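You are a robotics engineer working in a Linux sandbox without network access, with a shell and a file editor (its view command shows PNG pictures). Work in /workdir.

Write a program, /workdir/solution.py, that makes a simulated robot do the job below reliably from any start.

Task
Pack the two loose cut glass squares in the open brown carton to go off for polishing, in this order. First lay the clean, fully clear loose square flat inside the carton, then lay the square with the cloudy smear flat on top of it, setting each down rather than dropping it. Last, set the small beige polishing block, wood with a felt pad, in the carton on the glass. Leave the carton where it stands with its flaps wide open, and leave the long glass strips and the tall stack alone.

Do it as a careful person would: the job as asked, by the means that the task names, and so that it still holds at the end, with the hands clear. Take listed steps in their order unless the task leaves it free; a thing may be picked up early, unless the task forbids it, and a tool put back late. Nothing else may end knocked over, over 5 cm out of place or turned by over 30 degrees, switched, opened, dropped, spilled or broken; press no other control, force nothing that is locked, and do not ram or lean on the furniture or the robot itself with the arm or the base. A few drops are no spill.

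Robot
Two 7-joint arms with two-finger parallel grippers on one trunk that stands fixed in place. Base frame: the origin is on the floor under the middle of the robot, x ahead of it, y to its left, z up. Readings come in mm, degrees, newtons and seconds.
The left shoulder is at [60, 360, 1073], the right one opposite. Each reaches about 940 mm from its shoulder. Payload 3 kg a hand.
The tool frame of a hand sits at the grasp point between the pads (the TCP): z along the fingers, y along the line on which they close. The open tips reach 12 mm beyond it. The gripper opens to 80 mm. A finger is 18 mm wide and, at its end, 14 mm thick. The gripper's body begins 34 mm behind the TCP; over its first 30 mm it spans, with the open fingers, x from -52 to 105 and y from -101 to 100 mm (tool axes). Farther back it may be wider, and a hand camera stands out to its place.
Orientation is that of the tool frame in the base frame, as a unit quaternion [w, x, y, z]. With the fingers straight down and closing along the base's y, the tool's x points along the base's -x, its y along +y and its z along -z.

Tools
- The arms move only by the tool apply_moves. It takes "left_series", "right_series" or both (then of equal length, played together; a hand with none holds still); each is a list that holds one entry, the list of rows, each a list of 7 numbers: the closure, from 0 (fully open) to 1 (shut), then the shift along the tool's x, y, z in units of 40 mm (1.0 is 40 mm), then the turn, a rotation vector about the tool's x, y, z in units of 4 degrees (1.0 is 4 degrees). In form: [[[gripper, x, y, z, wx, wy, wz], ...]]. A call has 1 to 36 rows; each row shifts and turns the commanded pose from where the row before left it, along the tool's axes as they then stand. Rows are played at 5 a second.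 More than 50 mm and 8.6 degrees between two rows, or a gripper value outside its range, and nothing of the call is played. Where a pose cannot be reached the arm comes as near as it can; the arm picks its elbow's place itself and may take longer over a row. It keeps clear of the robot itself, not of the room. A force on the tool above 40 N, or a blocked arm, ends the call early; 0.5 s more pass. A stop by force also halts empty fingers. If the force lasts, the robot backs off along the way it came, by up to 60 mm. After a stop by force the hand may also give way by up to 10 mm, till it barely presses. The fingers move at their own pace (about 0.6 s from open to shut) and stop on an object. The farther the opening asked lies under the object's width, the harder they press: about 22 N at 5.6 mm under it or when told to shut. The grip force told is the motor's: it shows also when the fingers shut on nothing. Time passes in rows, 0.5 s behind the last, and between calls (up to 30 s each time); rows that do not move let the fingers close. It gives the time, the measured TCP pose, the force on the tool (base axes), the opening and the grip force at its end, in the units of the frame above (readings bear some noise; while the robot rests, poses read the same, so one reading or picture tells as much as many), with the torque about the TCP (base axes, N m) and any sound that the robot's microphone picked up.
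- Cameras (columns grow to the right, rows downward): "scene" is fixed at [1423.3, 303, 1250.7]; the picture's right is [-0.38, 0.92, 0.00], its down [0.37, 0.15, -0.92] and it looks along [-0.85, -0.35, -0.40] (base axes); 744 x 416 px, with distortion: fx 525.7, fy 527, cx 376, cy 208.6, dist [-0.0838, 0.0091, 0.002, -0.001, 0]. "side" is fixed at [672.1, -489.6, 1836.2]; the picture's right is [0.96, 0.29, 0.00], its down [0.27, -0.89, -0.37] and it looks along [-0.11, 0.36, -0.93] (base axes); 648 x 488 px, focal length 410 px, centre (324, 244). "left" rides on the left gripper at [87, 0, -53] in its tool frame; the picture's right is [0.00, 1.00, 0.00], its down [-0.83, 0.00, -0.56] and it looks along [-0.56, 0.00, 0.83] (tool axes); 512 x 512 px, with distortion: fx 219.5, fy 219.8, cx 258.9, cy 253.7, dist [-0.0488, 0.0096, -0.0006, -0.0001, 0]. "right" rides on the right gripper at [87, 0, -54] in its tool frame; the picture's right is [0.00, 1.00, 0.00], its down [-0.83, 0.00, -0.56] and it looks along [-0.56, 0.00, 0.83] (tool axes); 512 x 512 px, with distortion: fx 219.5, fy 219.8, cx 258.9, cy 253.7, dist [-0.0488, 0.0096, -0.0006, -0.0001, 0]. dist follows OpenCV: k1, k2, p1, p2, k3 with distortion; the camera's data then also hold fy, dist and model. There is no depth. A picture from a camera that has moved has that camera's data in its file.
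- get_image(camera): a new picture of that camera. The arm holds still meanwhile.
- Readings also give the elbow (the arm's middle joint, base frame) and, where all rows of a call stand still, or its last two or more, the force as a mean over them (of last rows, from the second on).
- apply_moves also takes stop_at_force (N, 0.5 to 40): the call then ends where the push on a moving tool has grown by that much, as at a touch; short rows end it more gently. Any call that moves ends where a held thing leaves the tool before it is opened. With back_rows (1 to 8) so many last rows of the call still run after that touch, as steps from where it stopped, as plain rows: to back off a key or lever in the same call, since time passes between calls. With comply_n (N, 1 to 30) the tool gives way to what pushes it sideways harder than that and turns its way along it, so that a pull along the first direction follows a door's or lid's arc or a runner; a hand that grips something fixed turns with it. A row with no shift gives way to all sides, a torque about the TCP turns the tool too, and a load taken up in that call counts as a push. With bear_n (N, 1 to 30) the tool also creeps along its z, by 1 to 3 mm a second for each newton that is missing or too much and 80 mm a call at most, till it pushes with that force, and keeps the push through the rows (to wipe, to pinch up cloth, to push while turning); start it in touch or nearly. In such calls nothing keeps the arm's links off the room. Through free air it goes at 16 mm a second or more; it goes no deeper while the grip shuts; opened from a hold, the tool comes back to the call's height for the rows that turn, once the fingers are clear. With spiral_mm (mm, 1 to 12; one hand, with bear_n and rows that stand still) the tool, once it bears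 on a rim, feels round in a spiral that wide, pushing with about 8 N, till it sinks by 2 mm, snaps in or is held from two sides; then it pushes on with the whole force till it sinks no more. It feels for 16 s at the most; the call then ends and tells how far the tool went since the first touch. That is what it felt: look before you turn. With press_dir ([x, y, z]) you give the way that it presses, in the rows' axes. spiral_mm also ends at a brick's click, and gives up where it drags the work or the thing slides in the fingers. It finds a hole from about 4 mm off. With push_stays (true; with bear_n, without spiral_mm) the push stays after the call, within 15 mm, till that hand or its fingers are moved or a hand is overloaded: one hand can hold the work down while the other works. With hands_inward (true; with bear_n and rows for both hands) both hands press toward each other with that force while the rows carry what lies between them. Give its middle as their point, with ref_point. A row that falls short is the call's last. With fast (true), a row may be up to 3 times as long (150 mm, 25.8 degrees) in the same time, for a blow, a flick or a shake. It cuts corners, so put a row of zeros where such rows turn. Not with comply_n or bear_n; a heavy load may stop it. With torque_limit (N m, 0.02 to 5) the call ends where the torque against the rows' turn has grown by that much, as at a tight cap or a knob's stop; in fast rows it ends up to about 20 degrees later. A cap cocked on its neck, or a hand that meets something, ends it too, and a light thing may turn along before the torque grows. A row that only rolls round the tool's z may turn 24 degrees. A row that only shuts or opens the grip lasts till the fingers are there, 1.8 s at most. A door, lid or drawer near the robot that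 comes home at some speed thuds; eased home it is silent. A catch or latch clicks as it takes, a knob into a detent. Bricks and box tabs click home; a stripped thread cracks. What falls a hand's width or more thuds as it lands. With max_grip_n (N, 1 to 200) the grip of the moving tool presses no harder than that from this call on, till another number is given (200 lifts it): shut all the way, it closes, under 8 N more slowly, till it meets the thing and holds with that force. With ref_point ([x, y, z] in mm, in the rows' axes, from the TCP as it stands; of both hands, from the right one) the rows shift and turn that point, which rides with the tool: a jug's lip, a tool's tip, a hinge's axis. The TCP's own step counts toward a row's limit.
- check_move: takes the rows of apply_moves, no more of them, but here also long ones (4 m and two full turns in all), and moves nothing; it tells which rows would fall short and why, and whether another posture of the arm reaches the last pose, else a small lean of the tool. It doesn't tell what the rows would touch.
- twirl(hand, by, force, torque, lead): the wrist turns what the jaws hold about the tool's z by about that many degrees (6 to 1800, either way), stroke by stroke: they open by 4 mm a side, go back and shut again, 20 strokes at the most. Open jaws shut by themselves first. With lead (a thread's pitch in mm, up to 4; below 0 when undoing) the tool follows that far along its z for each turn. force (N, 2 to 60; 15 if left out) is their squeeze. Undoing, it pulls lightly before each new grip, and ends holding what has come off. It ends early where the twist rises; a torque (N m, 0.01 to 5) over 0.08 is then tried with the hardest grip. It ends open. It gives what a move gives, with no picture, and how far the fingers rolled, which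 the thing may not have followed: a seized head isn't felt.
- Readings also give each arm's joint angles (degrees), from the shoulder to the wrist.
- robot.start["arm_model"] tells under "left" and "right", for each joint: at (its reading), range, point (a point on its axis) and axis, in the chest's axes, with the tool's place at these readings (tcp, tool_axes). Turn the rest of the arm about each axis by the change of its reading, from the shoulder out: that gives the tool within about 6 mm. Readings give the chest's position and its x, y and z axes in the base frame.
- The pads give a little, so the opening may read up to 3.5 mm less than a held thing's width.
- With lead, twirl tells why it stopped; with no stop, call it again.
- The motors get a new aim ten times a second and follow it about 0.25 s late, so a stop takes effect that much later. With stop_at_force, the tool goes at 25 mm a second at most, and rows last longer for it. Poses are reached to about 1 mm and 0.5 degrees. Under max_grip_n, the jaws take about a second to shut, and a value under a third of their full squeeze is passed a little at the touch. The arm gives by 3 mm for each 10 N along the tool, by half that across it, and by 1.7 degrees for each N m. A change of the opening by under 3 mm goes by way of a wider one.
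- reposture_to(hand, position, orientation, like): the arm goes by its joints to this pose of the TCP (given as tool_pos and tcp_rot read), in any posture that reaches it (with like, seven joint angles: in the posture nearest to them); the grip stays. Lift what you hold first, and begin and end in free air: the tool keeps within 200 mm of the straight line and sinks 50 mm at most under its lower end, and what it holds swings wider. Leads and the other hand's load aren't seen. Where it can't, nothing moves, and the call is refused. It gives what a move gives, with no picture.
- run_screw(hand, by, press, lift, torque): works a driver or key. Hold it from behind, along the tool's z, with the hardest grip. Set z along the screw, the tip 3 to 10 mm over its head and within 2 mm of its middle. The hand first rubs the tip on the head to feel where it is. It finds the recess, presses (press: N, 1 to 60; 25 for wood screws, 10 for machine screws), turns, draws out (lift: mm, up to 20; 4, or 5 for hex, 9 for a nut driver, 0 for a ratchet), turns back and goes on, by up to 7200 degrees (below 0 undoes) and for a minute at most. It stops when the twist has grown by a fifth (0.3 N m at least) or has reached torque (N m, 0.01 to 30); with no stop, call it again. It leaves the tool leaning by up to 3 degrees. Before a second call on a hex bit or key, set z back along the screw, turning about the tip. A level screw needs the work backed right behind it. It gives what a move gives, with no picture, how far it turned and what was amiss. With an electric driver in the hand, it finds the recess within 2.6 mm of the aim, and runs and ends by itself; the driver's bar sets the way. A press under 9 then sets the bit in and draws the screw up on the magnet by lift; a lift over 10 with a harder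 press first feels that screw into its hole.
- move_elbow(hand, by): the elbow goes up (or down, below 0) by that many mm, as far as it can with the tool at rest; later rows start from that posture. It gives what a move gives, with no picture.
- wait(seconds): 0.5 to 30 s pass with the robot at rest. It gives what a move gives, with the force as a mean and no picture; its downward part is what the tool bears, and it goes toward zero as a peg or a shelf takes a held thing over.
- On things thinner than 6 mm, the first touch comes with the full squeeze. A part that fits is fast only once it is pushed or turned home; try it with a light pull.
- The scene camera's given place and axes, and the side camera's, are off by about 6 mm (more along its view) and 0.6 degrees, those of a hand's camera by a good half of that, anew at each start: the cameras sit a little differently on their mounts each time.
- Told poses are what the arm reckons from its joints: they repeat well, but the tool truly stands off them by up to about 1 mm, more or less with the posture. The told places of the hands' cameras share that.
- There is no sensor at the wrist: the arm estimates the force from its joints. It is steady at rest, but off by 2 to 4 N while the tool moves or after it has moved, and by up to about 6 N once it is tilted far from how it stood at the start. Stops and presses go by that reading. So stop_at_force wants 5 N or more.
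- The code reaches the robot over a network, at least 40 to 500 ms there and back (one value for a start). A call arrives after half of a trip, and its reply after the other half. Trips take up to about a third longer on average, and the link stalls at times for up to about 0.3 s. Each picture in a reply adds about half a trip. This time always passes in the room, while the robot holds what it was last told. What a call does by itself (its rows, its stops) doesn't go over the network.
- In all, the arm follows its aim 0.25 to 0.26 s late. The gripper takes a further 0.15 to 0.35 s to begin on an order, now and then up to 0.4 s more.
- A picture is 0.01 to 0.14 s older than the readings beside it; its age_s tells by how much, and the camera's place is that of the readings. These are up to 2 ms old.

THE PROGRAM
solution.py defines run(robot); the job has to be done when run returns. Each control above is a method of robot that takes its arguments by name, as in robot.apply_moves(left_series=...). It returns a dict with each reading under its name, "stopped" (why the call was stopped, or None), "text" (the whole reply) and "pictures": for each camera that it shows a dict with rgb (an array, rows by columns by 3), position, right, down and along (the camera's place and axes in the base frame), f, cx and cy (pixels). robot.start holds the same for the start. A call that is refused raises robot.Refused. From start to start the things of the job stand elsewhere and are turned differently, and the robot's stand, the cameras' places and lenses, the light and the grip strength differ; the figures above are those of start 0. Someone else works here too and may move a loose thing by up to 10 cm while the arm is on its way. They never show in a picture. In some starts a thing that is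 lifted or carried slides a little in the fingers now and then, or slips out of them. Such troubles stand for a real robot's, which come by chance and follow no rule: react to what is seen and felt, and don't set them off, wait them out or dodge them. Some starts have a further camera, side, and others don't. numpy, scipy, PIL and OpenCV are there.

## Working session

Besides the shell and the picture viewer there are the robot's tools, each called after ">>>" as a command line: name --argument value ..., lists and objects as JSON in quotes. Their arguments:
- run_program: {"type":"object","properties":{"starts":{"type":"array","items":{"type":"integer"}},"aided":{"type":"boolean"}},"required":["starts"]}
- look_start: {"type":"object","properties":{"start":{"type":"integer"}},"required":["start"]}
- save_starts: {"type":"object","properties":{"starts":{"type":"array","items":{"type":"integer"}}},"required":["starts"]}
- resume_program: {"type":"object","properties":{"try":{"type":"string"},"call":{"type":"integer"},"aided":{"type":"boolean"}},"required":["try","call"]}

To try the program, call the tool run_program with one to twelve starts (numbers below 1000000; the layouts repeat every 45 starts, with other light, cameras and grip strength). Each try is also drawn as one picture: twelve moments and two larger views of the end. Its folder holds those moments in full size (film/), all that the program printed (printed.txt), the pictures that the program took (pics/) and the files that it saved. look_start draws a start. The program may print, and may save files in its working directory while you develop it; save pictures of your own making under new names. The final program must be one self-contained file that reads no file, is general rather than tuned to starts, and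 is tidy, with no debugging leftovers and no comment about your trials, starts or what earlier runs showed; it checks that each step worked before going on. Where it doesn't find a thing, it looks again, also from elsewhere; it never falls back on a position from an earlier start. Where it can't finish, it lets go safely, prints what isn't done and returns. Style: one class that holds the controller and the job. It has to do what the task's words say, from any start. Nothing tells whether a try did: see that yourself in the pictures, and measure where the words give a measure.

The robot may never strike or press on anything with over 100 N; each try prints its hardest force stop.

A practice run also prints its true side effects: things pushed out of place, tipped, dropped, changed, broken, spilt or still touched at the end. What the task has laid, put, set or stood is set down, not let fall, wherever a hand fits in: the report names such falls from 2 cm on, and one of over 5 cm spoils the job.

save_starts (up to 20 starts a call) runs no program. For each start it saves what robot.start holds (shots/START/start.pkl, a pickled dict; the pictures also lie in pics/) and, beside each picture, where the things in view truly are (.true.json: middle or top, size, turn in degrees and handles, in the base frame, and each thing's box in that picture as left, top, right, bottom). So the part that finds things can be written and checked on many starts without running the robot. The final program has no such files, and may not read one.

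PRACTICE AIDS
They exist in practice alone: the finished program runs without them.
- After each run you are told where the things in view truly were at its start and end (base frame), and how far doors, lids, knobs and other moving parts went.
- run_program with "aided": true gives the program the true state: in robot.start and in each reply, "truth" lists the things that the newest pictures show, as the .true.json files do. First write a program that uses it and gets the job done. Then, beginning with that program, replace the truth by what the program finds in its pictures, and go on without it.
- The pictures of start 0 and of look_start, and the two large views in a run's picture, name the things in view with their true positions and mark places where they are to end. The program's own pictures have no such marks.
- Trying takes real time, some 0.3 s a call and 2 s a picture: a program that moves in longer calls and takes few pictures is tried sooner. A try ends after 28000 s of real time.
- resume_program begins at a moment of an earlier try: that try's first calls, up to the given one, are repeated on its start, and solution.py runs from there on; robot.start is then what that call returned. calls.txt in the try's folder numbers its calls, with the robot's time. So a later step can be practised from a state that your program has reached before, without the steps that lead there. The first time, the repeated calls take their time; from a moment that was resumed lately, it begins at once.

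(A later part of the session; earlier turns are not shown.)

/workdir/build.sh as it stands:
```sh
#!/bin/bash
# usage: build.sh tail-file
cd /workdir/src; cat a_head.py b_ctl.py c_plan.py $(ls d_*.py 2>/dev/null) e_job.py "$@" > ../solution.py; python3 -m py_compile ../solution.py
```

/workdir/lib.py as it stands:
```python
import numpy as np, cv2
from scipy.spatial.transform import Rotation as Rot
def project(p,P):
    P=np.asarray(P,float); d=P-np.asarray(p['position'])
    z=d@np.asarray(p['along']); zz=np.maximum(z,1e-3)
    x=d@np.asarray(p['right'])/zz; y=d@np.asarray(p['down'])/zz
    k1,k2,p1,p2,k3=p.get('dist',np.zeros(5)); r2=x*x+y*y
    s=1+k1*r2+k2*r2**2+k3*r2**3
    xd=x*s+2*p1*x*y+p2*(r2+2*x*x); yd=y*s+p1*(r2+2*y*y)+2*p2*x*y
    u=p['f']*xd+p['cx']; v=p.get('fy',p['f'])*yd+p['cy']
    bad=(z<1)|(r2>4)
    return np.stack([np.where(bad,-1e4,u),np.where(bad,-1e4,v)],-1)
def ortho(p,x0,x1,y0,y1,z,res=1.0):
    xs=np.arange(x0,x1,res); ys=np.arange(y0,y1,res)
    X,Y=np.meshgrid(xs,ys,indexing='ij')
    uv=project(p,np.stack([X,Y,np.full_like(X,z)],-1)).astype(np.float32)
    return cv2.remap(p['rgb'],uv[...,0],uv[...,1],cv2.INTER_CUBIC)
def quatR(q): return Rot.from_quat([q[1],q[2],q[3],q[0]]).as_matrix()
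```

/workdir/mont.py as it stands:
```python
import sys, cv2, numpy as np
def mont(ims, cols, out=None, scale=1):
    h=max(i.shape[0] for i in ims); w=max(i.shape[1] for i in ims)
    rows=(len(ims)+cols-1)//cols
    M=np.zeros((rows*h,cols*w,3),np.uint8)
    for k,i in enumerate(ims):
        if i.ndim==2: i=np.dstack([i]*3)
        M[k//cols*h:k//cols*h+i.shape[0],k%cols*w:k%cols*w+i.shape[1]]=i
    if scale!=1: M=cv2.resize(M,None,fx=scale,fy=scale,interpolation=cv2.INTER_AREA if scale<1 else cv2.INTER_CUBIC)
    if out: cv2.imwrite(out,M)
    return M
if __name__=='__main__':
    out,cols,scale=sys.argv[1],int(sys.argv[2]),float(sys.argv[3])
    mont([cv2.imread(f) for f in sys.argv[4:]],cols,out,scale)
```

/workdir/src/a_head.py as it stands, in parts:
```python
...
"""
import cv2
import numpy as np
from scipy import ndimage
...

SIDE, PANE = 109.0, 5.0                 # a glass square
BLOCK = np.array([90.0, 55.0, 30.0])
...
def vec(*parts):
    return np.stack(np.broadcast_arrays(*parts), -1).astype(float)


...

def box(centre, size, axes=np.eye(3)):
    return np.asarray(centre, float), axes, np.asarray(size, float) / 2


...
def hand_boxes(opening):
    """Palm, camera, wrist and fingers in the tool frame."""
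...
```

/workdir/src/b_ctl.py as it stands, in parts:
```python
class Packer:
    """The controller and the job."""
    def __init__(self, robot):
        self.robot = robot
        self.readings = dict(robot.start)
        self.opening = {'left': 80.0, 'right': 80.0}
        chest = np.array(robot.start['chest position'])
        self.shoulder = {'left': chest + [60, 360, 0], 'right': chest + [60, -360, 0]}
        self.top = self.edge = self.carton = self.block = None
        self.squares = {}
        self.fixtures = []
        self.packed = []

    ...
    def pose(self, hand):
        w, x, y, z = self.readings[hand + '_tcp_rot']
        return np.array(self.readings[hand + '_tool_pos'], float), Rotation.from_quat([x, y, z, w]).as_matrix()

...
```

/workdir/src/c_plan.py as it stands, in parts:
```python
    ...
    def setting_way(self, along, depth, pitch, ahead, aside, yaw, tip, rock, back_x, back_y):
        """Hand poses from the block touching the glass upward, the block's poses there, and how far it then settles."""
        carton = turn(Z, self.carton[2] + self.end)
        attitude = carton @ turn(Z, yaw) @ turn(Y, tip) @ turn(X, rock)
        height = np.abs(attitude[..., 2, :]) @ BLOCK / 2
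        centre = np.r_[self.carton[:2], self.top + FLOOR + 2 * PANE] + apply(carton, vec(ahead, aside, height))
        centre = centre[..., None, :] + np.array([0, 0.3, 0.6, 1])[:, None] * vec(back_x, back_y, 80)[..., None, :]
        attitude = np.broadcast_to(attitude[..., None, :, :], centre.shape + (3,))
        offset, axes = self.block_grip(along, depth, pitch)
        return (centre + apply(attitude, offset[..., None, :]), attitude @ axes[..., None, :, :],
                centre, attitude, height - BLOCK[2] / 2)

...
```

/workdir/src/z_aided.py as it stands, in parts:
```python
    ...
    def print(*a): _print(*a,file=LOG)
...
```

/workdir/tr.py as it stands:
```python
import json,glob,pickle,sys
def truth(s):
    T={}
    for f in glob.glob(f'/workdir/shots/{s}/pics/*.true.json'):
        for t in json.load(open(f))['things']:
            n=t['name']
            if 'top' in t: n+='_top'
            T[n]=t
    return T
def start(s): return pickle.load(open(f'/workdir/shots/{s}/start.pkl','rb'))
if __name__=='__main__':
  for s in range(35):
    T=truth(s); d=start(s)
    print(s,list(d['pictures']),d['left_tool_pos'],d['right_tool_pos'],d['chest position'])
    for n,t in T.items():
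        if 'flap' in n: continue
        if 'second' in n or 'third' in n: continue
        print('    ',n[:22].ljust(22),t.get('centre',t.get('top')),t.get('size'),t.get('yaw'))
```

View /workdir/v/a.png

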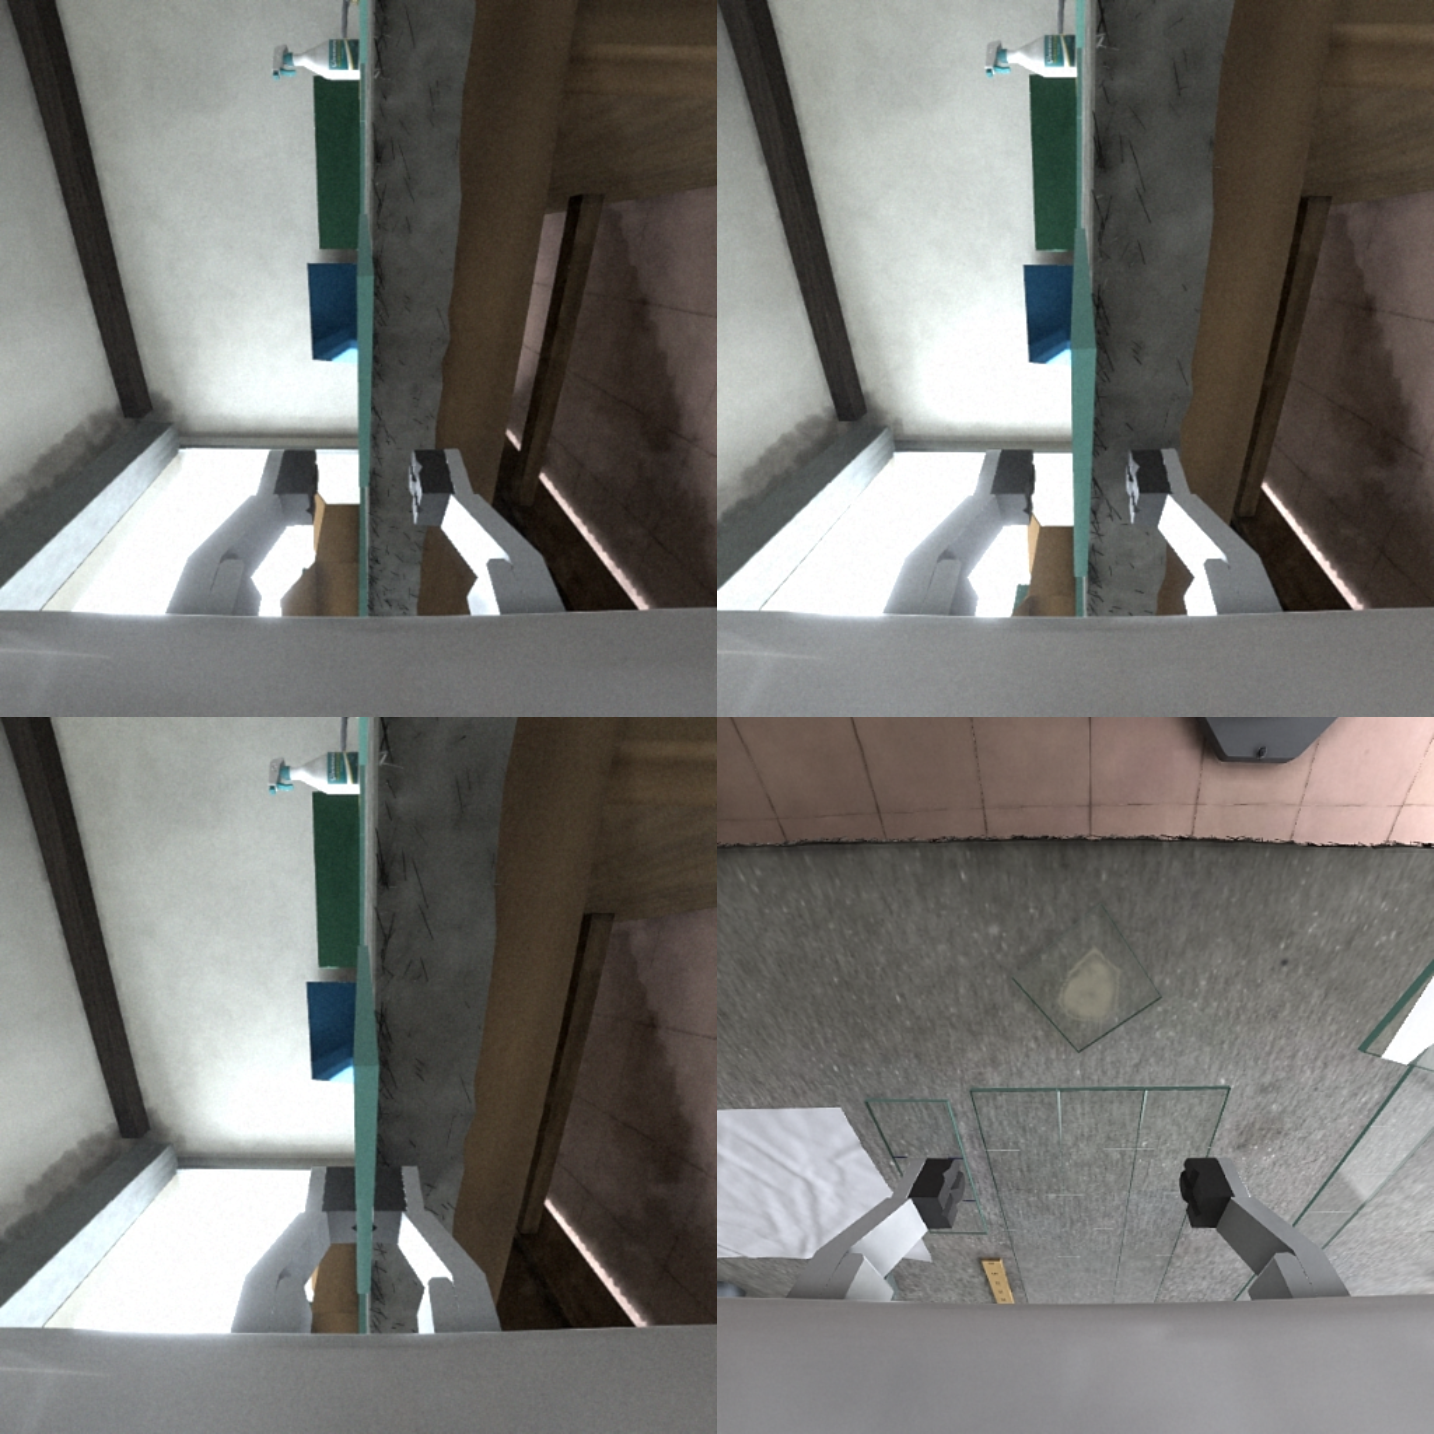

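```bash
cd /workdir && cat > sv.py <<'EOF'
import pickle,cv2,numpy as np,glob
from lib import *
from mont import mont
RUNS={0:'009_start0',30:'009_start30',**{s:f'010_start{s}' for s in (3,5,6,9,14,18,20,26,28,33)}}
def pic(s,k): return pickle.load(open(f'/workdir/runs/{RUNS[s]}/{k}.pkl','rb'))
EOF
python3 -c "
from sv import *
ims=[pic(s,k)['rgb'][...,::-1] for s in (0,5,14) for k in ('L0','L1','L2','R0','R1','R2')]
mont(ims,6,'v/a.png',0.62)
"
```

```text
(no output)
```

View /workdir/v/a.png

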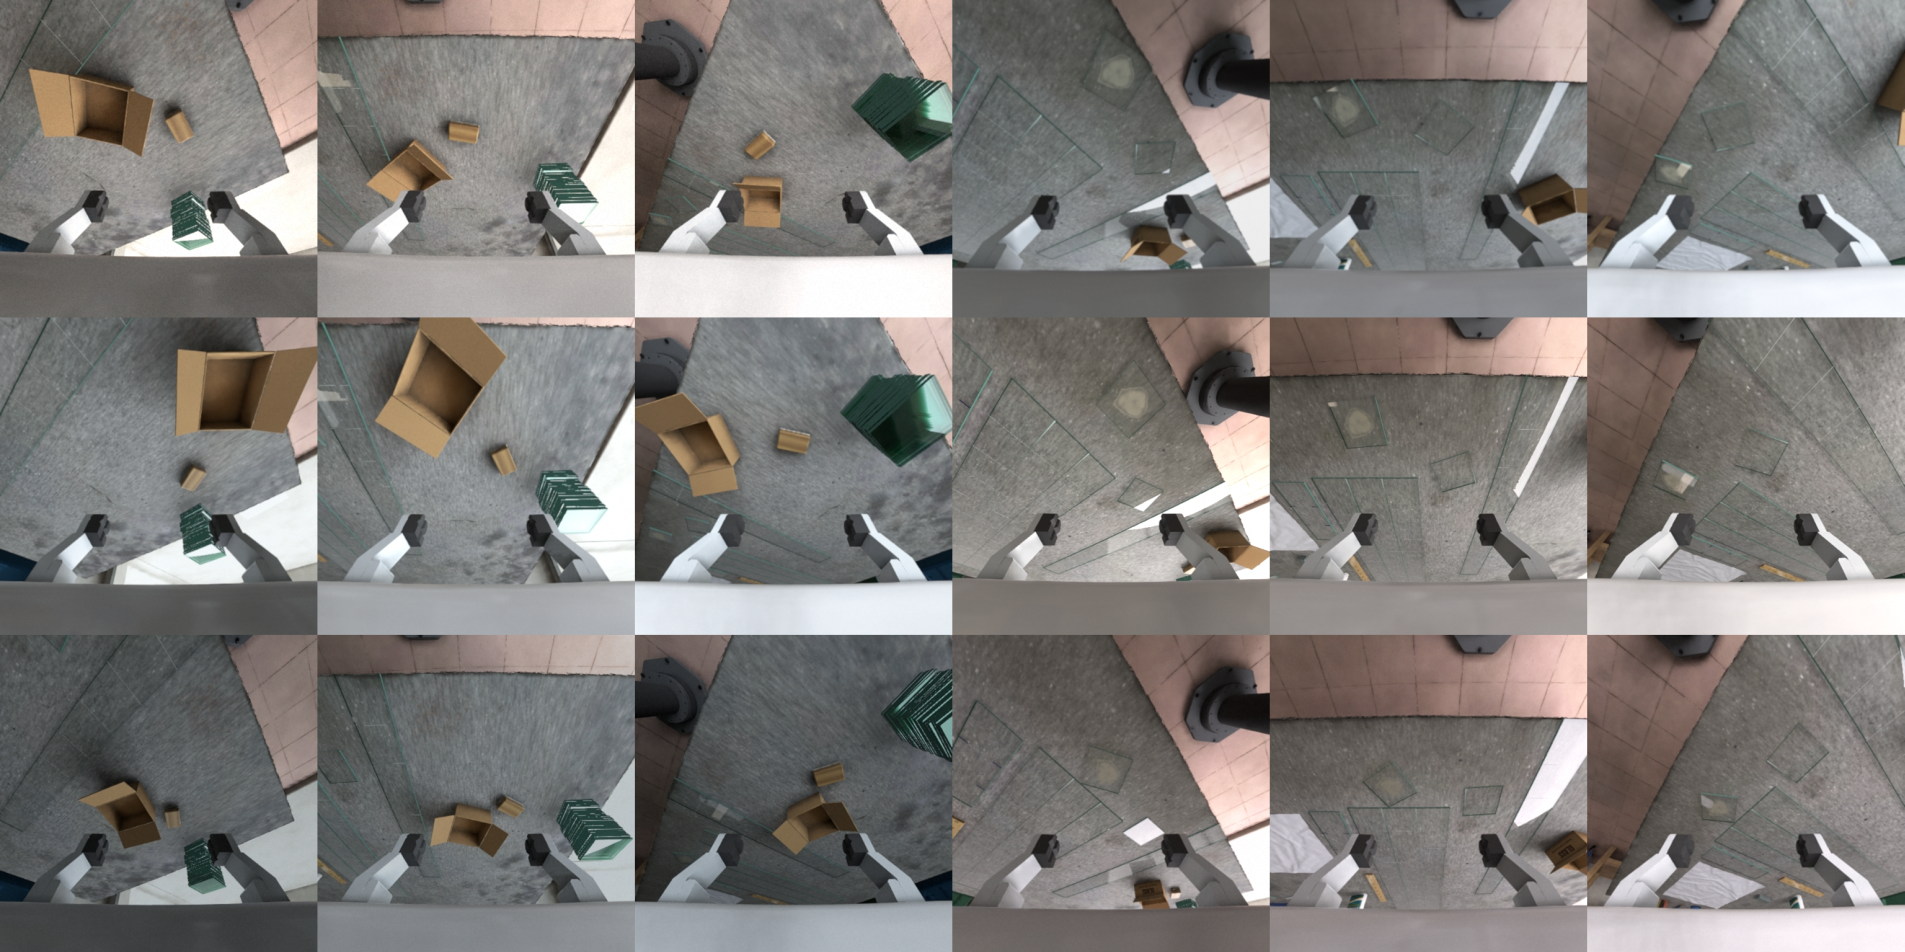

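```bash
cd /workdir && python3 -c "
from sv import *
np.set_printoptions(precision=3,suppress=True,linewidth=200)
p=pic(0,'L0'); print({k:(v if k not in('rgb','truth','state') else type(v)) for k,v in p.items()}); print(p['state']); print(p['truth'][0])
for s in RUNS:
  for k in ('L0','L1','L2','R0','R1','R2','C0'):
    p=pic(s,k); T={t['name']+('_top' if 'top' in t else ''):t for t in p['truth']}
    y0,y1=(60,600) if k[0]!='R' else (-600,-100)
    o=ortho(p,570,850,y0,y1,800,3).reshape(-1,3).astype(float); o=o[o.sum(1)>0]+4
    l=np.log(o); m=np.median(np.c_[l[:,0]-l[:,1],l[:,2]-l[:,1]],0)
    print(s if k=='L0' else '',k,'%.0f'%np.median(o[:,1]),'%.2f %.2f'%tuple(m),end=' |')
  print()
"; cat e4.py | head -50
```

```text
{'position': array([ 680. ,  129.3, 1200.5]), 'right': array([-0.766,  0.643,  0.004]), 'down': array([0.534, 0.633, 0.561]), 'along': array([ 0.358,  0.431, -0.828]), 'f': 219.5, 'cx': 258.9, 'cy': 253.7, 'fy': 219.8, 'dist': array([-0.049,  0.01 , -0.001, -0.   ,  0.   ]), 'model': 'radial', 'age_s': 0.045, 'rgb': <class 'numpy.ndarray'>, 'state': <class 'dict'>, 'truth': <class 'dict'>}
{'stopped': None, 't': 2.2, 'left_tool_pos': [735.9, 196.3, 1146.6], 'left_tcp_rot': [-0.002, -0.422, 0.906, 0.002], 'left_contact_force': [-1.1, 1.0, -0.4], 'left_ft_torque': [-0.11, -0.18, 0.06], 'left_opening': 79.9, 'left_gripper_force': 0.1, 'left_joint angles': [13.5, 27.1, 0.1, 69.6, -0.1, 83.7, 63.7], 'left_elbow': [271.0, 308.8, 1317.0], 'right_tool_pos': [616.1, -454.1, 1076.7], 'right_tcp_rot': [-0.001, -0.423, 0.906, 0.001], 'right_contact_force': [0.5, -0.4, -0.4], 'right_ft_torque': [0.03, 0.22, -0.12], 'right_opening': 79.9, 'right_gripper_force': 0.1, 'right_joint angles': [0.7, 2.7, -10.5, 114.3, 0.6, 63.3, -60.0], 'right_elbow': [156.0, -374.0, 1385.0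], 'chest position': [0.3, 0.0, 1073.2], 'chest axes': [[1.0, 0.0, -0.0002], [0.0, 1.0, 0.0], [0.0002, 0.0, 1.0]], "left joints allow a turn about the tool's z of": [280.0, -60.0], "right joints allow a turn about the tool's z of": [170.0, -140.0], 'taken': ''}
def run(robot):
    b=B(robot); h='right'; y=-150; xe=550
    def touch(d,dist):
        r=b.by(h,np.array(d,float)*dist,step=1,stop_at_force=5); p,R=b.pose(h); return p,R,r['stopped']
    b.go('left',[500,350,1100],down(0))
    b.go(h,[600,y,825],down(90),1); p,R,s=touch([0,0,-1],20); print('tip',p,R[:,2]); zt=p[2]-12
    b.by(h,[0,0,20]); 
    b.go(h,[xe-35,y,830])
    for d in (5,12,17,22,27,32,37,42):
        b.go(h,[xe-33,y,zt+12-d],down(90),step=10); p,R,s=touch([1,0,0],30); print('outer depth',d,p,R[:,2],bool(s)); b.by(h,[-8,0,0])
    b.go(h,[xe-35,y,830],step=10)
    b.go(h,[xe-80,y,830],down(0))
    for d in (5,20,35,42):
        b.go(h,[xe-20,y,zt+12-d+20],down(0),step=20); b.go(h,[xe-20,y,zt+12-d],down(0),step=10); p,R,s=touch([1,0,0],20); print('side depth',d,p,R[:,2],bool(s)); b.by(h,[-8,0,0])
    b.by(h,[0,0,80])
    # inner face against the table's top edge, hand rolled
    t=np.radians(45); R=frame([np.sin(t),0,-np.cos(t)],[np.cos(t),0,np.sin(t)])
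    R=R if R[1,0]*down(-90)[1,0]>0 else R@rot([0,0,1],180)
    n=np.array([-np.cos(t),0,-np.sin(t)]); E=np.array([xe,y,zt])
    b.go(h,E-n*33-R[:,2]*8+[0,0,60],R,0)
    for zc in (8,2,-4,-8,-12,-16,-20):
        b.go(h,E-n*33-R[:,2]*zc,R,step=10); p,Q,s=touch(-n,25); print('inner z',zc,Q.T@(E-p),bool(s)); b.by(h,n*8)
    b.go(h,E-n*33-R[:,2]*8,R,step=10); b.by(h,[0,0,80])
    for name,R in (('palm end 60',rot([0,1,0],-60)@down(-90)),('box 55',rot([1,0,0],55)@down(-90)),('cam 45',rot([1,0,0],-45)@down(-90)),('cam 55',rot([1,0,0],-55)@down(-90))):
        b.go(h,[660,y,900],R,1); b.by(h,[0,0,-30]); r=b.by(h,[0,0,-65],step=2,stop_at_force=5); p,Q=b.pose(h); print(name,p[2]-zt,Q.T@[0,0,-1],bool(r['stopped'])); b.by(h,[0,0,50])Traceback (most recent call last):
  File "<string>", line 4, in <module>
    p=pic(0,'L0'); print({k:(v if k not in('rgb','truth','state') else type(v)) for k,v in p.items()}); print(p['state']); print(p['truth'][0])
                                                                                                                                 ~~~~~~~~~~^^^
KeyError: 0
```

```bash
cd /workdir && python3 -c "
from sv import *
np.set_printoptions(precision=6,suppress=True,linewidth=200)
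p=pic(0,'L0'); print(p['right'],p['position'],list(p['truth'])); print(p['truth']['small carton_top'], p['truth']['carton back flap'])
for s in RUNS:
  for k in ('L0','L1','L2','R0','R1','R2','C0'):
    p=pic(s,k)
    y0,y1=(60,600) if k[0]!='R' else (-600,-100)
    o=ortho(p,570,850,y0,y1,800,3).reshape(-1,3).astype(float); o=o[o.sum(1)>0]+4
    l=np.log(o); m=np.median(np.c_[l[:,0]-l[:,1],l[:,2]-l[:,1]],0)
    print(s if k=='L0' else '',k,'%.0f'%np.median(o[:,1]),'%.2f %.2f'%tuple(m),end=' |')
  print()
"; cat runs/010_start3/solution.py | tail -30
```

```text
[-0.7657  0.6431  0.0039] [ 680.   129.3 1200.5] ['single glass square', 'small carton_top', 'smeared glass square', 'felt polishing block', 'carton back flap', 'first square of the single glass strip', 'second square of the single glass strip', 'small carton', 'carton front flap', 'third square of the single glass strip', 'first square of the middle glass strip', 'first square of the left glass strip', 'first square of the right glass strip', 'second square of the middle glass strip', 'second square of the left glass strip', 'second square of the right glass strip', 'fourth square of the single glass strip']
{'name': 'small carton', 'top': [863.0, 113.0, 804.0], 'size': [140.0, 124.0], 'yaw': 36.0} {'name': 'carton back flap', 'centre': [806.0, 191.0, 886.0], 'handles': [[793.0, 210.0, 897.0]], 'moves': 'turns', 'axis': [-0.81, -0.59, 0.0], 'pivot': [824.0, 167.0, 870.0], 'now': 150.0, 'shut_open': [0.0, 150.0]}
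0 L0 141 0.02 -0.03 | L1 144 0.02 -0.03 | L2 129 0.02 -0.03 | R0 116 -0.03 -0.02 | R1 111 -0.03 -0.02 | R2 122 -0.03 -0.02 | C0 94 0.21 -0.30 |
30 L0 92 0.01 0.00 | L1 90 0.01 0.00 | L2 79 0.01 0.00 | R0 127 -0.01 -0.02 | R1 121 -0.01 -0.03 | R2 108 -0.01 -0.03 | C0 87 0.01 0.00 |
3 L0 153 0.00 -0.02 | L1 140 0.00 -0.02 | L2 130 0.00 -0.02 | R0 106 0.01 -0.04 | R1 108 0.01 -0.04 | R2 115 0.01 -0.04 | C0 163 0.01 -0.02 |
5 L0 136 -0.02 0.00 | L1 145 -0.02 0.00 | L2 127 -0.02 0.00 | R0 138 0.02 -0.05 | R1 122 0.02 -0.05 | R2 117 0.02 -0.05 | C0 136 -0.01 -0.01 |
6 L0 137 0.01 -0.02 | L1 152 0.01 -0.02 | L2 125 0.02 -0.02 | R0 118 -0.05 -0.02 | R1 118 -0.05 -0.02 | R2 103 -0.05 -0.02 | C0 98 0.21 -0.31 |
9 L0 126 -0.03 0.02 | L1 146 -0.03 0.02 | L2 107 -0.03 0.02 | R0 134 -0.03 0.00 | R1 128 -0.03 0.00 | R2 121 -0.03 0.00 | C0 126 -0.02 0.01 |
14 L0 99 -0.04 0.01 | L1 119 -0.04 0.01 | L2 91 -0.04 0.01 | R0 113 0.03 -0.04 | R1 116 0.03 -0.04 | R2 111 0.03 -0.04 | C0 109 -0.04 0.02 |
18 L0 134 0.02 -0.03 | L1 154 0.01 -0.02 | L2 118 0.02 -0.02 | R0 116 -0.03 -0.01 | R1 118 -0.03 -0.01 | R2 115 -0.03 -0.01 | C0 129 0.06 -0.09 |
20 L0 127 0.02 -0.03 | L1 145 0.02 -0.03 | L2 117 0.02 -0.03 | R0 116 0.01 -0.05 | R1 114 0.01 -0.05 | R2 106 0.01 -0.05 | C0 134 0.03 -0.03 |
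26 L0 113 0.01 -0.01 | L1 119 0.01 -0.01 | L2 100 0.01 -0.01 | R0 126 -0.01 -0.01 | R1 129 -0.01 -0.01 | R2 129 -0.01 -0.01 | C0 108 0.02 -0.01 |
28 L0 139 0.03 0.01 | L1 178 0.03 0.01 | L2 132 0.03 0.01 | R0 119 -0.01 -0.03 | R1 112 -0.01 -0.04 | R2 118 -0.01 -0.04 | C0 151 0.05 -0.01 |
33 L0 122 0.02 -0.02 | L1 134 0.02 -0.02 | L2 116 0.02 -0.03 | R0 114 -0.02 -0.03 | R1 125 -0.02 -0.03 | R2 110 -0.02 -0.04 | C0 135 0.04 -0.05 |
        return p
    def tell(s,*names):
        for n in names:
            t=s.truth.get(n,{}); print('   truth',n,t.get('centre'),t.get('yaw'),t.get('tilt'),t.get('foot_top_z'),t.get('now'))
G1,G2,BL,CT='single glass square','smeared glass square','felt polishing block','small carton'
CAM=np.array([87,0,-53.])
def both(b,goals):
    rows={}
    n=max(len(b.rows(h,[(p,R,0)])[0]) for h,(p,R) in goals.items())
    for h,(p,R) in goals.items():
        r,e=b.rows(h,[(p,R,0)]); rows[h+'_series']=[r+[[0,0,0,0,0,0,0]]*(n+1-len(r))]; b.cmd[h]=e
    r=b.note(b.r.apply_moves(**rows))
    for h,(p,R) in goals.items():
        if np.linalg.norm(b.pose(h)[0]-p)>4: print('short',h,p,b.pose(h)[0]); b.cmd[h]=b.pose(h)
def view(c,yaw,pitch=0):
    R=down(yaw)@rot([0,1,0],pitch); return np.array(c,float)-R@CAM,R
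def aim(t,dist,yaw,pitch=0):
    R=down(yaw)@rot([0,1,0],pitch); d=R@[-np.sin(np.radians(17)),0,np.cos(np.radians(17))]
    return np.array(t,float)-d*dist-R@CAM,R
def run(robot):
    b=B(robot)
    for k,(l,r) in enumerate([(([680,130,1200],50),([560,-520,1130],50)),(([560,330,1200],0),([470,-300,1130],0)),(([680,530,1200],-50),([560,-130,1130],-50))]):
        both(b,{'left':view(*l),'right':view(*r)}); b.pic('left',f'L{k}'); b.pic('right',f'R{k}')
    c=np.array(b.truth[CT+'_top']['top']); k=np.array(b.truth[BL]['centre'])
    az=lambda p:np.degrees(np.arctan2(p[1]-360,p[0]-60))
    far=lambda p:np.hypot(p[1]-360,p[0]-60)
    pit=lambda p:-np.clip((far(p)-760)/7,0,25)
    both(b,{'left':aim(c+[0,0,40],270,az(c)-25,pit(c)),'right':aim(b.truth[G1]['centre'],190,0,8)}); b.pic('left','C0'); b.pic('right','G0')
    both(b,{'left':aim(c+[0,0,40],270,az(c)+25,pit(c)),'right':aim(b.truth[G2]['centre'],190,0,8)}); b.pic('left','C1'); b.pic('right','G1')
    both(b,{'left':aim(k,290,az(k),pit(k))}); b.pic('left','B0')
```

```bash
cd /workdir && cat > src/d_see.py <<'EOF'
    # ------------------------------------------------------------------ seeing

    def prepare(self, hand, picture):
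        """A picture with the maps that things are found in. They are blank where the hand shows."""
        axes = np.column_stack([picture['right'], picture['down'], picture['along']])
        view = dict(picture, hand=hand, axes=axes)
        position, tool = self.pose(hand)
        view['hidden'] = np.zeros(picture['rgb'].shape[:2], np.uint8)
        view['hidden'][int(0.77 * len(picture['rgb'])):] = 1
        for centre, attitude, half in hand_boxes(self.readings[hand + '_opening'])[-6:]:
            corners = self.project(view, position + (centre + CORNERS * (half + 5) @ attitude.T) @ tool.T)
            cv2.fillConvexPoly(view['hidden'], cv2.convexHull(corners.astype(np.int32)), 1)
        return self.balanced(view)

    def balanced(self, view):
        red, green, blue = cv2.split((view['rgb'] * self.balance[view['hand']]).astype(np.float32) + 6)
        grey = (red + green + blue) / 3
        maps = dict(grey=np.log(grey), warm=(red - blue) / grey, teal=(green - red) / grey,
                    yellow=(green - blue) / grey)
        maps['brown'] = np.clip(np.minimum(maps['warm'] / 0.5, maps['yellow'] / 0.2), 0, 1)
        for values in maps.values():
            values[view['hidden'] > 0] = np.nan
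        return {**view, **maps}

    def camera(self, view, mount=None):
        mount = self.mount[view['hand']] if mount is None else mount
        return (view['position'] + view['axes'] @ mount[:3],
                view['axes'] @ Rotation.from_rotvec(np.radians(mount[3:])).as_matrix())

    def project(self, view, points):
        position, axes = self.camera(view)
        local = ((points - position) @ axes).astype(np.float32)
        x, y = np.clip(np.moveaxis(local[..., :2] / np.maximum(local[..., 2:], 1e-3), -1, 0), -3, 3)
        k1, k2, p1, p2, k3 = map(float, view.get('dist', [0] * 5))
        r = x * x + y * y
        gain = 1 + r * (k1 + r * (k2 + r * k3)) + 2 * p1 * y + 2 * p2 * x
        return np.stack([view['f'] * (x * gain + p2 * r) + view['cx'],
                         view.get('fy', view['f']) * (y * gain + p1 * r) + view['cy']], -1)

    def sample(self, view, name, points):
        """A map's values where these points show; not a number where they don't."""
        pixels = self.project(view, points)
        rows = pixels.reshape(len(pixels), -1, 2)
        return cv2.remap(view[name], rows, None, cv2.INTER_LINEAR, borderValue=np.nan).reshape(pixels.shape[:-1])

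    def texture(self, view, points, blur):
        """The fine pattern of brightness at a grid of points, with unit contrast."""
        values = self.sample(view, 'grey', points)
        detail = cv2.GaussianBlur(values, None, blur) - cv2.GaussianBlur(values, None, 4 * blur)
        return detail / np.sqrt(cv2.blur(detail * detail, (9, 9)) * 0 + cv2.GaussianBlur(detail * detail, (9, 9), 4) + 1e-5)

    def match_texture(self, views):
        """Rays of two views each that meet at the same bit of the table."""
        points = grid(AREA, 1.5, self.top)
        textures = [self.texture(view, points, 0.8) for view in views]
        matches = []
        for (a, first), (b, second) in combinations(zip(views, textures), 2):
            pairs = []
            for i, j in product(range(30, first.shape[0] - 30, 24), range(30, first.shape[1] - 30, 24)):
                patch, field = first[i - 18:i + 19, j - 18:j + 19], second[i - 28:i + 29, j - 28:j + 29]
                if np.isnan(patch).any() or np.isnan(field).any():
                    continue
                scores = cv2.matchTemplate(field, patch, cv2.TM_CCOEFF_NORMED)
                u, v = np.unravel_index(scores.argmax(), scores.shape)
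                if scores[u, v] > 0.4 and 0 < min(u, v) and max(u, v) < 20:
                    offset = [u + summit(scores[u - 1:u + 2, v]) - 10, v + summit(scores[u, v - 1:v + 2]) - 10, 0]
                    pairs.append([points[i, j], points[i, j] + 1.5 * np.array(offset)])
            if pairs:
                matches.append([(view, (seen - self.camera(view)[0]) @ self.camera(view)[1])
                                for view, seen in zip((a, b), np.swapaxes(pairs, 0, 1))])
        return matches

    def adjust(self, touched=None):
        """Finds how the cameras sit on their mounts and the table's height, unless that has been felt."""
        def misfit(values):
            mounts = {'left': values[:6], 'right': values[6:12]}
            parts = [values[:12] / np.tile(np.repeat([3.5, 0.35], 3), 2), [0 if touched is None else 100 * (values[12] - touched)]]
            for pair in self.matches:
                ends = []
                for view, rays in pair:
                    position, axes = self.camera(view, mounts[view['hand']])
                    rays = rays @ axes.T
                    ends.append(position + rays * (values[12] - position[2]) / rays[:, 2:])
                parts.append((ends[0] - ends[1])[:, :2].ravel() / 1.5)
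            return np.concatenate(parts)

        found = least_squares(misfit, np.r_[self.mount['left'], self.mount['right'], self.top], loss='soft_l1', f_scale=0.5)
        self.mount, self.top = {'left': found.x[:6], 'right': found.x[6:12]}, found.x[12]
        return found

    def calibrate(self, views):
        """The table is the level at which the views agree; its texture then corrects the cameras."""
        def agreement(height):
            textures = [self.texture(view, grid(AREA, 5, height), 0.8) for view in views]
            return sum(np.nansum(a * b) for a, b in combinations(textures, 2))

        self.top = max(self.shoulder['left'][2] - np.arange(150, 450, 5.0), key=agreement)
        for _ in range(2):
            self.matches = self.match_texture(views)
            found = self.adjust()
        return found
EOF
python3 - <<'EOF'
import re
p='/workdir/src/a_head.py'; s=open(p).read()
s=s.replace("import cv2\n","from itertools import combinations, product\n\nimport cv2\n")
s=s.replace("SIDE, PANE =","CORNERS = np.array(list(product((-1.0, 1.0), repeat=3)))\nAREA = (380.0, 1120.0, -760.0, 760.0)   # what the arms can reach: x from, x to, y from, y to\n\nSIDE, PANE =",1)
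s=s.replace("def box(centre",'''def grid(area, step, height):
    return vec(np.arange(*area[:2], step)[:, None], np.arange(*area[2:], step), height)


def summit(three):
    """Where the parabola through three values peaks, from the middle one."""
    return (three[0] - three[2]) / (2 * (three[0] - 2 * three[1] + three[2]) - 1e-9)


def box(centre''',1)
open(p,'w').write(s)
p='/workdir/src/b_ctl.py'; s=open(p).read()
s=s.replace("        self.squares = {}\n","        self.mount = {'left': np.zeros(6), 'right': np.zeros(6)}\n        self.balance = {'left': np.ones(3), 'right': np.ones(3)}\n        self.squares = {}\n")
open(p,'w').write(s)
EOF
cat > pv.py <<'EOF'
from solution import *
import sv, pickle, time, os
from tr import start
from mont import mont
np.set_printoptions(precision=2,suppress=True,linewidth=200)
RUNS=sv.RUNS
class Rb: start=start(0)
def load(P,s,k):
    p=sv.pic(s,k); P.readings.update(p['state']); hand='left' if k[0] in 'LCB' else 'right'
    return P.prepare(hand,p)
def tspot(s,n):
    t=sv.pic(s,'B0')['truth'][n]; return np.array([*t.get('centre',t.get('top'))[:2],t['yaw']])
SV=('L0','L1','L2','R0','R1','R2')
def calibrated(s):
    P=Packer(Rb); f=f'/workdir/v/cal{s}.pkl'
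    P.mount,P.top,P.balance=pickle.load(open(f,'rb'))
    P.edge=round((tspot(s,'first square of the single glass strip')[0]-52)/50)*50.
    return P
EOF
echo > src/z_none.py; ./build.sh z_none.py; cat > p1.py <<'EOF'
from pv import *
for s in RUNS:
    P=Packer(Rb); V=[load(P,s,k) for k in SV]; t=time.time()
    f=P.calibrate(V); n=[len(m[0][1]) for m in P.matches]
    print(s,'%.1fs'%(time.time()-t),P.top.round(2),P.mount['left'],P.mount['right'],n,'res %.2f'%(np.median(np.abs(f.fun[13:]))*1.5))
    f=P.adjust(800.); print('      touched',P.mount['left'],P.mount['right'],'res %.2f'%(np.median(np.abs(f.fun[13:]))*1.5))
    for h in('left','right'):
        c=np.concatenate([sv.ortho(v,570,850,*((60,600) if h=='left' else (-600,-100)),800,3).reshape(-1,3) for v in V if v['hand']==h]).astype(float); c=c[c.sum(1)>0]+6
        P.balance[h]=np.median(c[:,1:2]/c,0)
    pickle.dump((P.mount,P.top,P.balance),open(f'v/cal{s}.pkl','wb'))
EOF
python3 p1.py
```

```text
0 1.3s 634.34 [-0.  0. -0. -0. -0.  0.] [-0.  0.  0. -0. -0. -0.] [] res nan
      touched [0. 0. 0. 0. 0. 0.] [0. 0. 0. 0. 0. 0.] res nan
30 1.1s 678.2 [0. 0. 0. 0. 0. 0.] [0. 0. 0. 0. 0. 0.] [] res nan
      touched [0. 0. 0. 0. 0. 0.] [0. 0. 0. 0. 0. 0.] res nan
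3 1.1s 673.2 [0. 0. 0. 0. 0. 0.] [0. 0. 0. 0. 0. 0.] [] res nan
      touched [0. 0. 0. 0. 0. 0.] [0. 0. 0. 0. 0. 0.] res nan
5 1.0s 703.2 [0. 0. 0. 0. 0. 0.] [0. 0. 0. 0. 0. 0.] [] res nan
      touched [0. 0. 0. 0. 0. 0.] [0. 0. 0. 0. 0. 0.] res nan
6 1.1s 923.2 [0. 0. 0. 0. 0. 0.] [0. 0. 0. 0. 0. 0.] [] res nan
      touched [0. 0. 0. 0. 0. 0.] [0. 0. 0. 0. 0. 0.] res nan
9 1.0s 633.2 [0. 0. 0. 0. 0. 0.] [0. 0. 0. 0. 0. 0.] [] res nan
      touched [0. 0. 0. 0. 0. 0.] [0. 0. 0. 0. 0. 0.] res nan
14 1.0s 923.2 [0. 0. 0. 0. 0. 0.] [0. 0. 0. 0. 0. 0.] [] res nan
      touched [0. 0. 0. 0. 0. 0.] [0. 0. 0. 0. 0. 0.] res nan
18 1.0s 923.2 [0. 0. 0. 0. 0. 0.] [0. 0. 0. 0. 0. 0.] [] res nan
      touched [0. 0. 0. 0. 0. 0.] [0. 0. 0. 0. 0. 0.] res nan
20 1.0s 658.2 [0. 0. 0. 0. 0. 0.] [0. 0. 0. 0. 0. 0.] [] res nan
      touched [0. 0. 0. 0. 0. 0.] [0. 0. 0. 0. 0. 0.] res nan
26 1.0s 633.12 [-0. -0. -0. -0. -0.  0.] [-0.  0.  0. -0. -0. -0.] [] res nan
      touched [0. 0. 0. 0. 0. 0.] [0. 0. 0. 0. 0. 0.] res nan
28 1.0s 628.2 [0. 0. 0. 0. 0. 0.] [0. 0. 0. 0. 0. 0.] [] res nan
      touched [0. 0. 0. 0. 0. 0.] [0. 0. 0. 0. 0. 0.] res nan
33 1.0s 658.2 [0. 0. 0. 0. 0. 0.] [0. 0. 0. 0. 0. 0.] [] res nan
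      touched [0. 0. 0. 0. 0. 0.] [0. 0. 0. 0. 0. 0.] res nan
numpy/_core/fromnumeric.py:3860: RuntimeWarning: Mean of empty slice.
  return _methods._mean(a, axis=axis, dtype=dtype,
numpy/_core/_methods.py:144: RuntimeWarning: invalid value encountered in scalar divide
  ret = ret.dtype.type(ret / rcount)
```

```bash
cd /workdir && python3 - <<'EOF'
p='/workdir/src/d_see.py'; s=open(p).read()
a=s.index("    def texture("); b=s.index("    def match_texture")
s=s[:a]+'''    def texture(self, view, points):
        """The fine pattern of brightness at a grid of points, with unit contrast."""
        values = self.sample(view, 'grey', points)
        detail = cv2.GaussianBlur(values, (3, 3), 0.8) - cv2.blur(np.nan_to_num(values), (7, 7))
        detail += 0 * cv2.GaussianBlur(values, (7, 7), 2)
        return detail / np.sqrt(cv2.GaussianBlur(np.nan_to_num(detail) ** 2, None, 4) + 1e-5)

'''+s[b:]
s=s.replace("self.texture(view, points, 0.8)","self.texture(view, points)").replace("height), 0.8)","height))")
open(p,'w').write(s)
EOF
./build.sh z_none.py; python3 - <<'EOF'
from pv import *
P=Packer(Rb); V=[load(P,0,k) for k in SV]
T=[P.texture(v,grid(AREA,2.5,800.)) for v in V]
mont([np.clip(np.nan_to_num(t)*50+128,0,255).astype(np.uint8) for t in T],3,'v/a.png')
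for h in np.arange(760,840,5.):
    T=[P.texture(v,grid(AREA,5,h)) for v in V]; print(h,sum(np.nansum(a*b) for a,b in combinations(T,2)))
EOF
```

```text
760.0 -8585.193
765.0 -8085.0107
770.0 -5931.167
775.0 -1141.1898
780.0 7118.2295
785.0 19480.73
790.0 36130.98
795.0 42922.105
800.0 28707.465
805.0 14135.84
810.0 5354.0444
815.0 45.48169
820.0 -3555.6711
825.0 -3421.9563
830.0 -2622.8213
835.0 -1961.078
```

View /workdir/v/a.png

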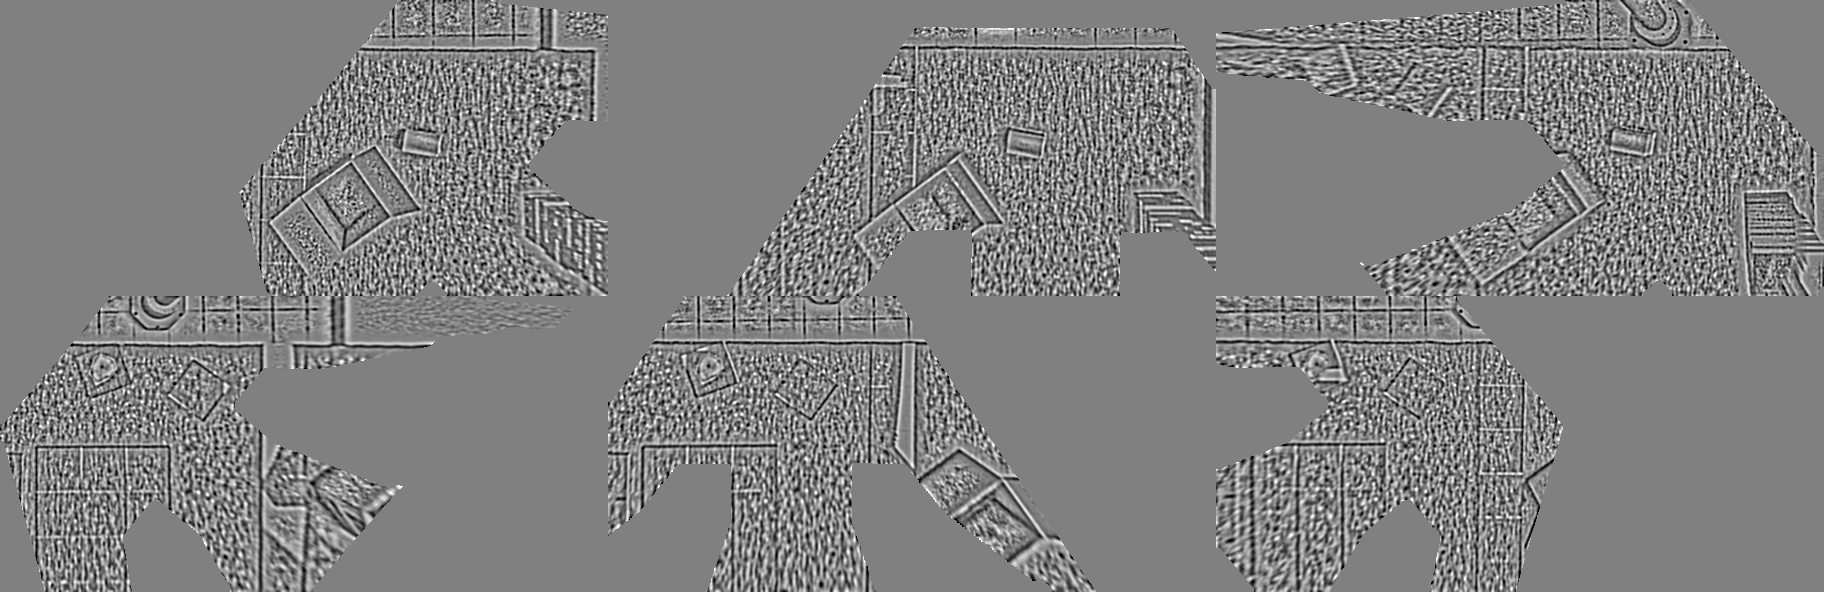

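```bash
cd /workdir && python3 p1.py; python3 - <<'EOF'
from pv import *
P=Packer(Rb); V=[load(P,s,k) for s,k in ((0,'L1'),(5,'R1'),(14,'L1'))]
ims=[]
for v in V:
    i=v['rgb'][...,::-1].copy(); i[v['hidden']>0,2]=255; ims.append(i)
mont(ims,3,'v/a.png')
EOF
```

```text
0 2.5s 804.35 [ 1.57  7.44 -7.19 -0.05  0.01 -0.38] [0.09 5.9  0.6  0.12 0.53 0.14] [209, 167, 11, 15, 211, 20, 42, 41, 2, 22, 13, 134, 148, 115] res 0.27
      touched [ 1.55  4.99 -3.59 -0.05  0.01 -0.38] [0.1  3.46 4.19 0.12 0.53 0.14] res 0.27
30 2.4s 801.1 [ 2.1  -1.47  4.93 -0.07  0.24 -0.28] [-3.61 -0.37 -4.24 -0.27 -0.45  0.24] [215, 160, 8, 17, 20, 209, 36, 51, 48, 17, 39, 33, 134, 154, 113] res 0.35
      touched [ 2.1  -2.09  5.83 -0.07  0.24 -0.28] [-3.62 -0.98 -3.33 -0.27 -0.45  0.24] res 0.35
3 2.3s 800.54 [ 6.47  1.57  0.7   0.16 -0.21  0.03] [ 0.45 -2.34  0.1   0.1  -0.43  0.03] [184, 159, 1, 12, 21, 202, 25, 44, 47, 26, 50, 39, 132, 116, 111] res 0.33
      touched [ 6.47  1.27  1.15  0.16 -0.21  0.03] [ 0.45 -2.65  0.54  0.1  -0.43  0.03] res 0.33
5 2.2s 799.08 [-0.29 -0.56 -4.07 -0.23  0.46 -0.26] [ 2.64 -0.35 -2.11  0.08 -0.01 -0.08] [190, 169, 28, 26, 25, 179, 44, 57, 50, 31, 34, 19, 152, 172, 127] res 0.24
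      touched [-0.29 -0.05 -4.83 -0.23  0.46 -0.26] [ 2.64  0.17 -2.86  0.08 -0.01 -0.08] res 0.24
6 2.3s 805.0 [-1.14  4.61 -0.85 -0.22  0.13  0.12] [ 3.96  2.84  0.24 -0.12 -0.23  0.36] [196, 188, 18, 21, 22, 198, 38, 41, 44, 41, 30, 20, 148, 172, 129] res 0.24
      touched [-1.12  1.8   3.26 -0.22  0.13  0.12] [ 3.96  0.03  4.35 -0.12 -0.23  0.36] res 0.25
9 2.3s 804.62 [ 1.13  2.79 -1.38 -0.51  0.24  0.07] [-0.42  2.9   0.46 -0.43 -0.3   0.33] [179, 159, 13, 15, 21, 190, 35, 38, 48, 16, 9, 2, 160, 174, 141] res 0.32
      touched [ 1.13  0.18  2.44 -0.51  0.24  0.07] [-0.43  0.32  4.29 -0.43 -0.29  0.32] res 0.32
14 2.2s 800.53 [ 1.09 -0.73 -3.73  0.04  0.24  0.11] [ 1.68 -1.29 -0.44 -0.21  0.15  0.18] [197, 164, 17, 16, 26, 198, 31, 57, 51, 27, 39, 28, 138, 154, 122] res 0.30
      touched [ 1.09 -1.03 -3.29  0.04  0.24  0.11] [ 1.68 -1.59 -0.01 -0.21  0.15  0.18] res 0.30
18 2.3s 800.51 [ 0.9   3.81  1.39 -0.02 -0.29  0.26] [ 1.28  2.7   4.22 -0.08 -0.13  0.37] [177, 156, 22, 26, 22, 181, 42, 59, 51, 38, 46, 44, 140, 161, 122] res 0.31
      touched [ 0.9   3.52  1.81 -0.02 -0.29  0.26] [ 1.28  2.41  4.64 -0.08 -0.13  0.37] res 0.31
20 2.3s 803.35 [ 1.82  5.6   0.56 -0.06 -0.32 -0.3 ] [ 2.23  4.63  1.21 -0.18 -0.16 -0.  ] [179, 136, 12, 15, 22, 177, 35, 50, 50, 31, 25, 24, 117, 158, 97] res 0.29
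      touched [ 1.81  3.71  3.31 -0.06 -0.32 -0.3 ] [ 2.21  2.75  3.97 -0.18 -0.16 -0.  ] res 0.29
26 2.3s 802.41 [-1.89 -0.78 -5.83 -0.48  0.09 -0.46] [-2.98 -0.9  -3.41 -0.15  0.16 -0.34] [203, 167, 4, 14, 26, 206, 21, 42, 51, 25, 43, 44, 135, 115, 107] res 0.28
      touched [-1.89 -2.13 -3.82 -0.48  0.09 -0.46] [-2.97 -2.26 -1.42 -0.15  0.16 -0.34] res 0.29
28 2.3s 800.91 [-1.64  3.53  7.03 -0.28 -0.11  0.25] [ 0.49  1.69  5.52 -0.3  -0.11  0.02] [188, 163, 20, 7, 21, 189, 37, 42, 50, 23, 17, 19, 132, 161, 124] res 0.22
      touched [-1.64  3.02  7.78 -0.28 -0.11  0.25] [ 0.49  1.18  6.27 -0.3  -0.11  0.02] res 0.22
33 2.2s 806.86 [ 0.08  4.15  0.7  -0.03  0.14 -0.32] [ 3.03  2.2   0.49  0.22  0.26 -0.18] [213, 167, 20, 15, 21, 210, 36, 48, 47, 15, 30, 18, 127, 139, 110] res 0.33
      touched [ 0.08  0.27  6.39 -0.03  0.14 -0.32] [ 3.06 -1.66  6.16  0.23  0.26 -0.18] res 0.33
```

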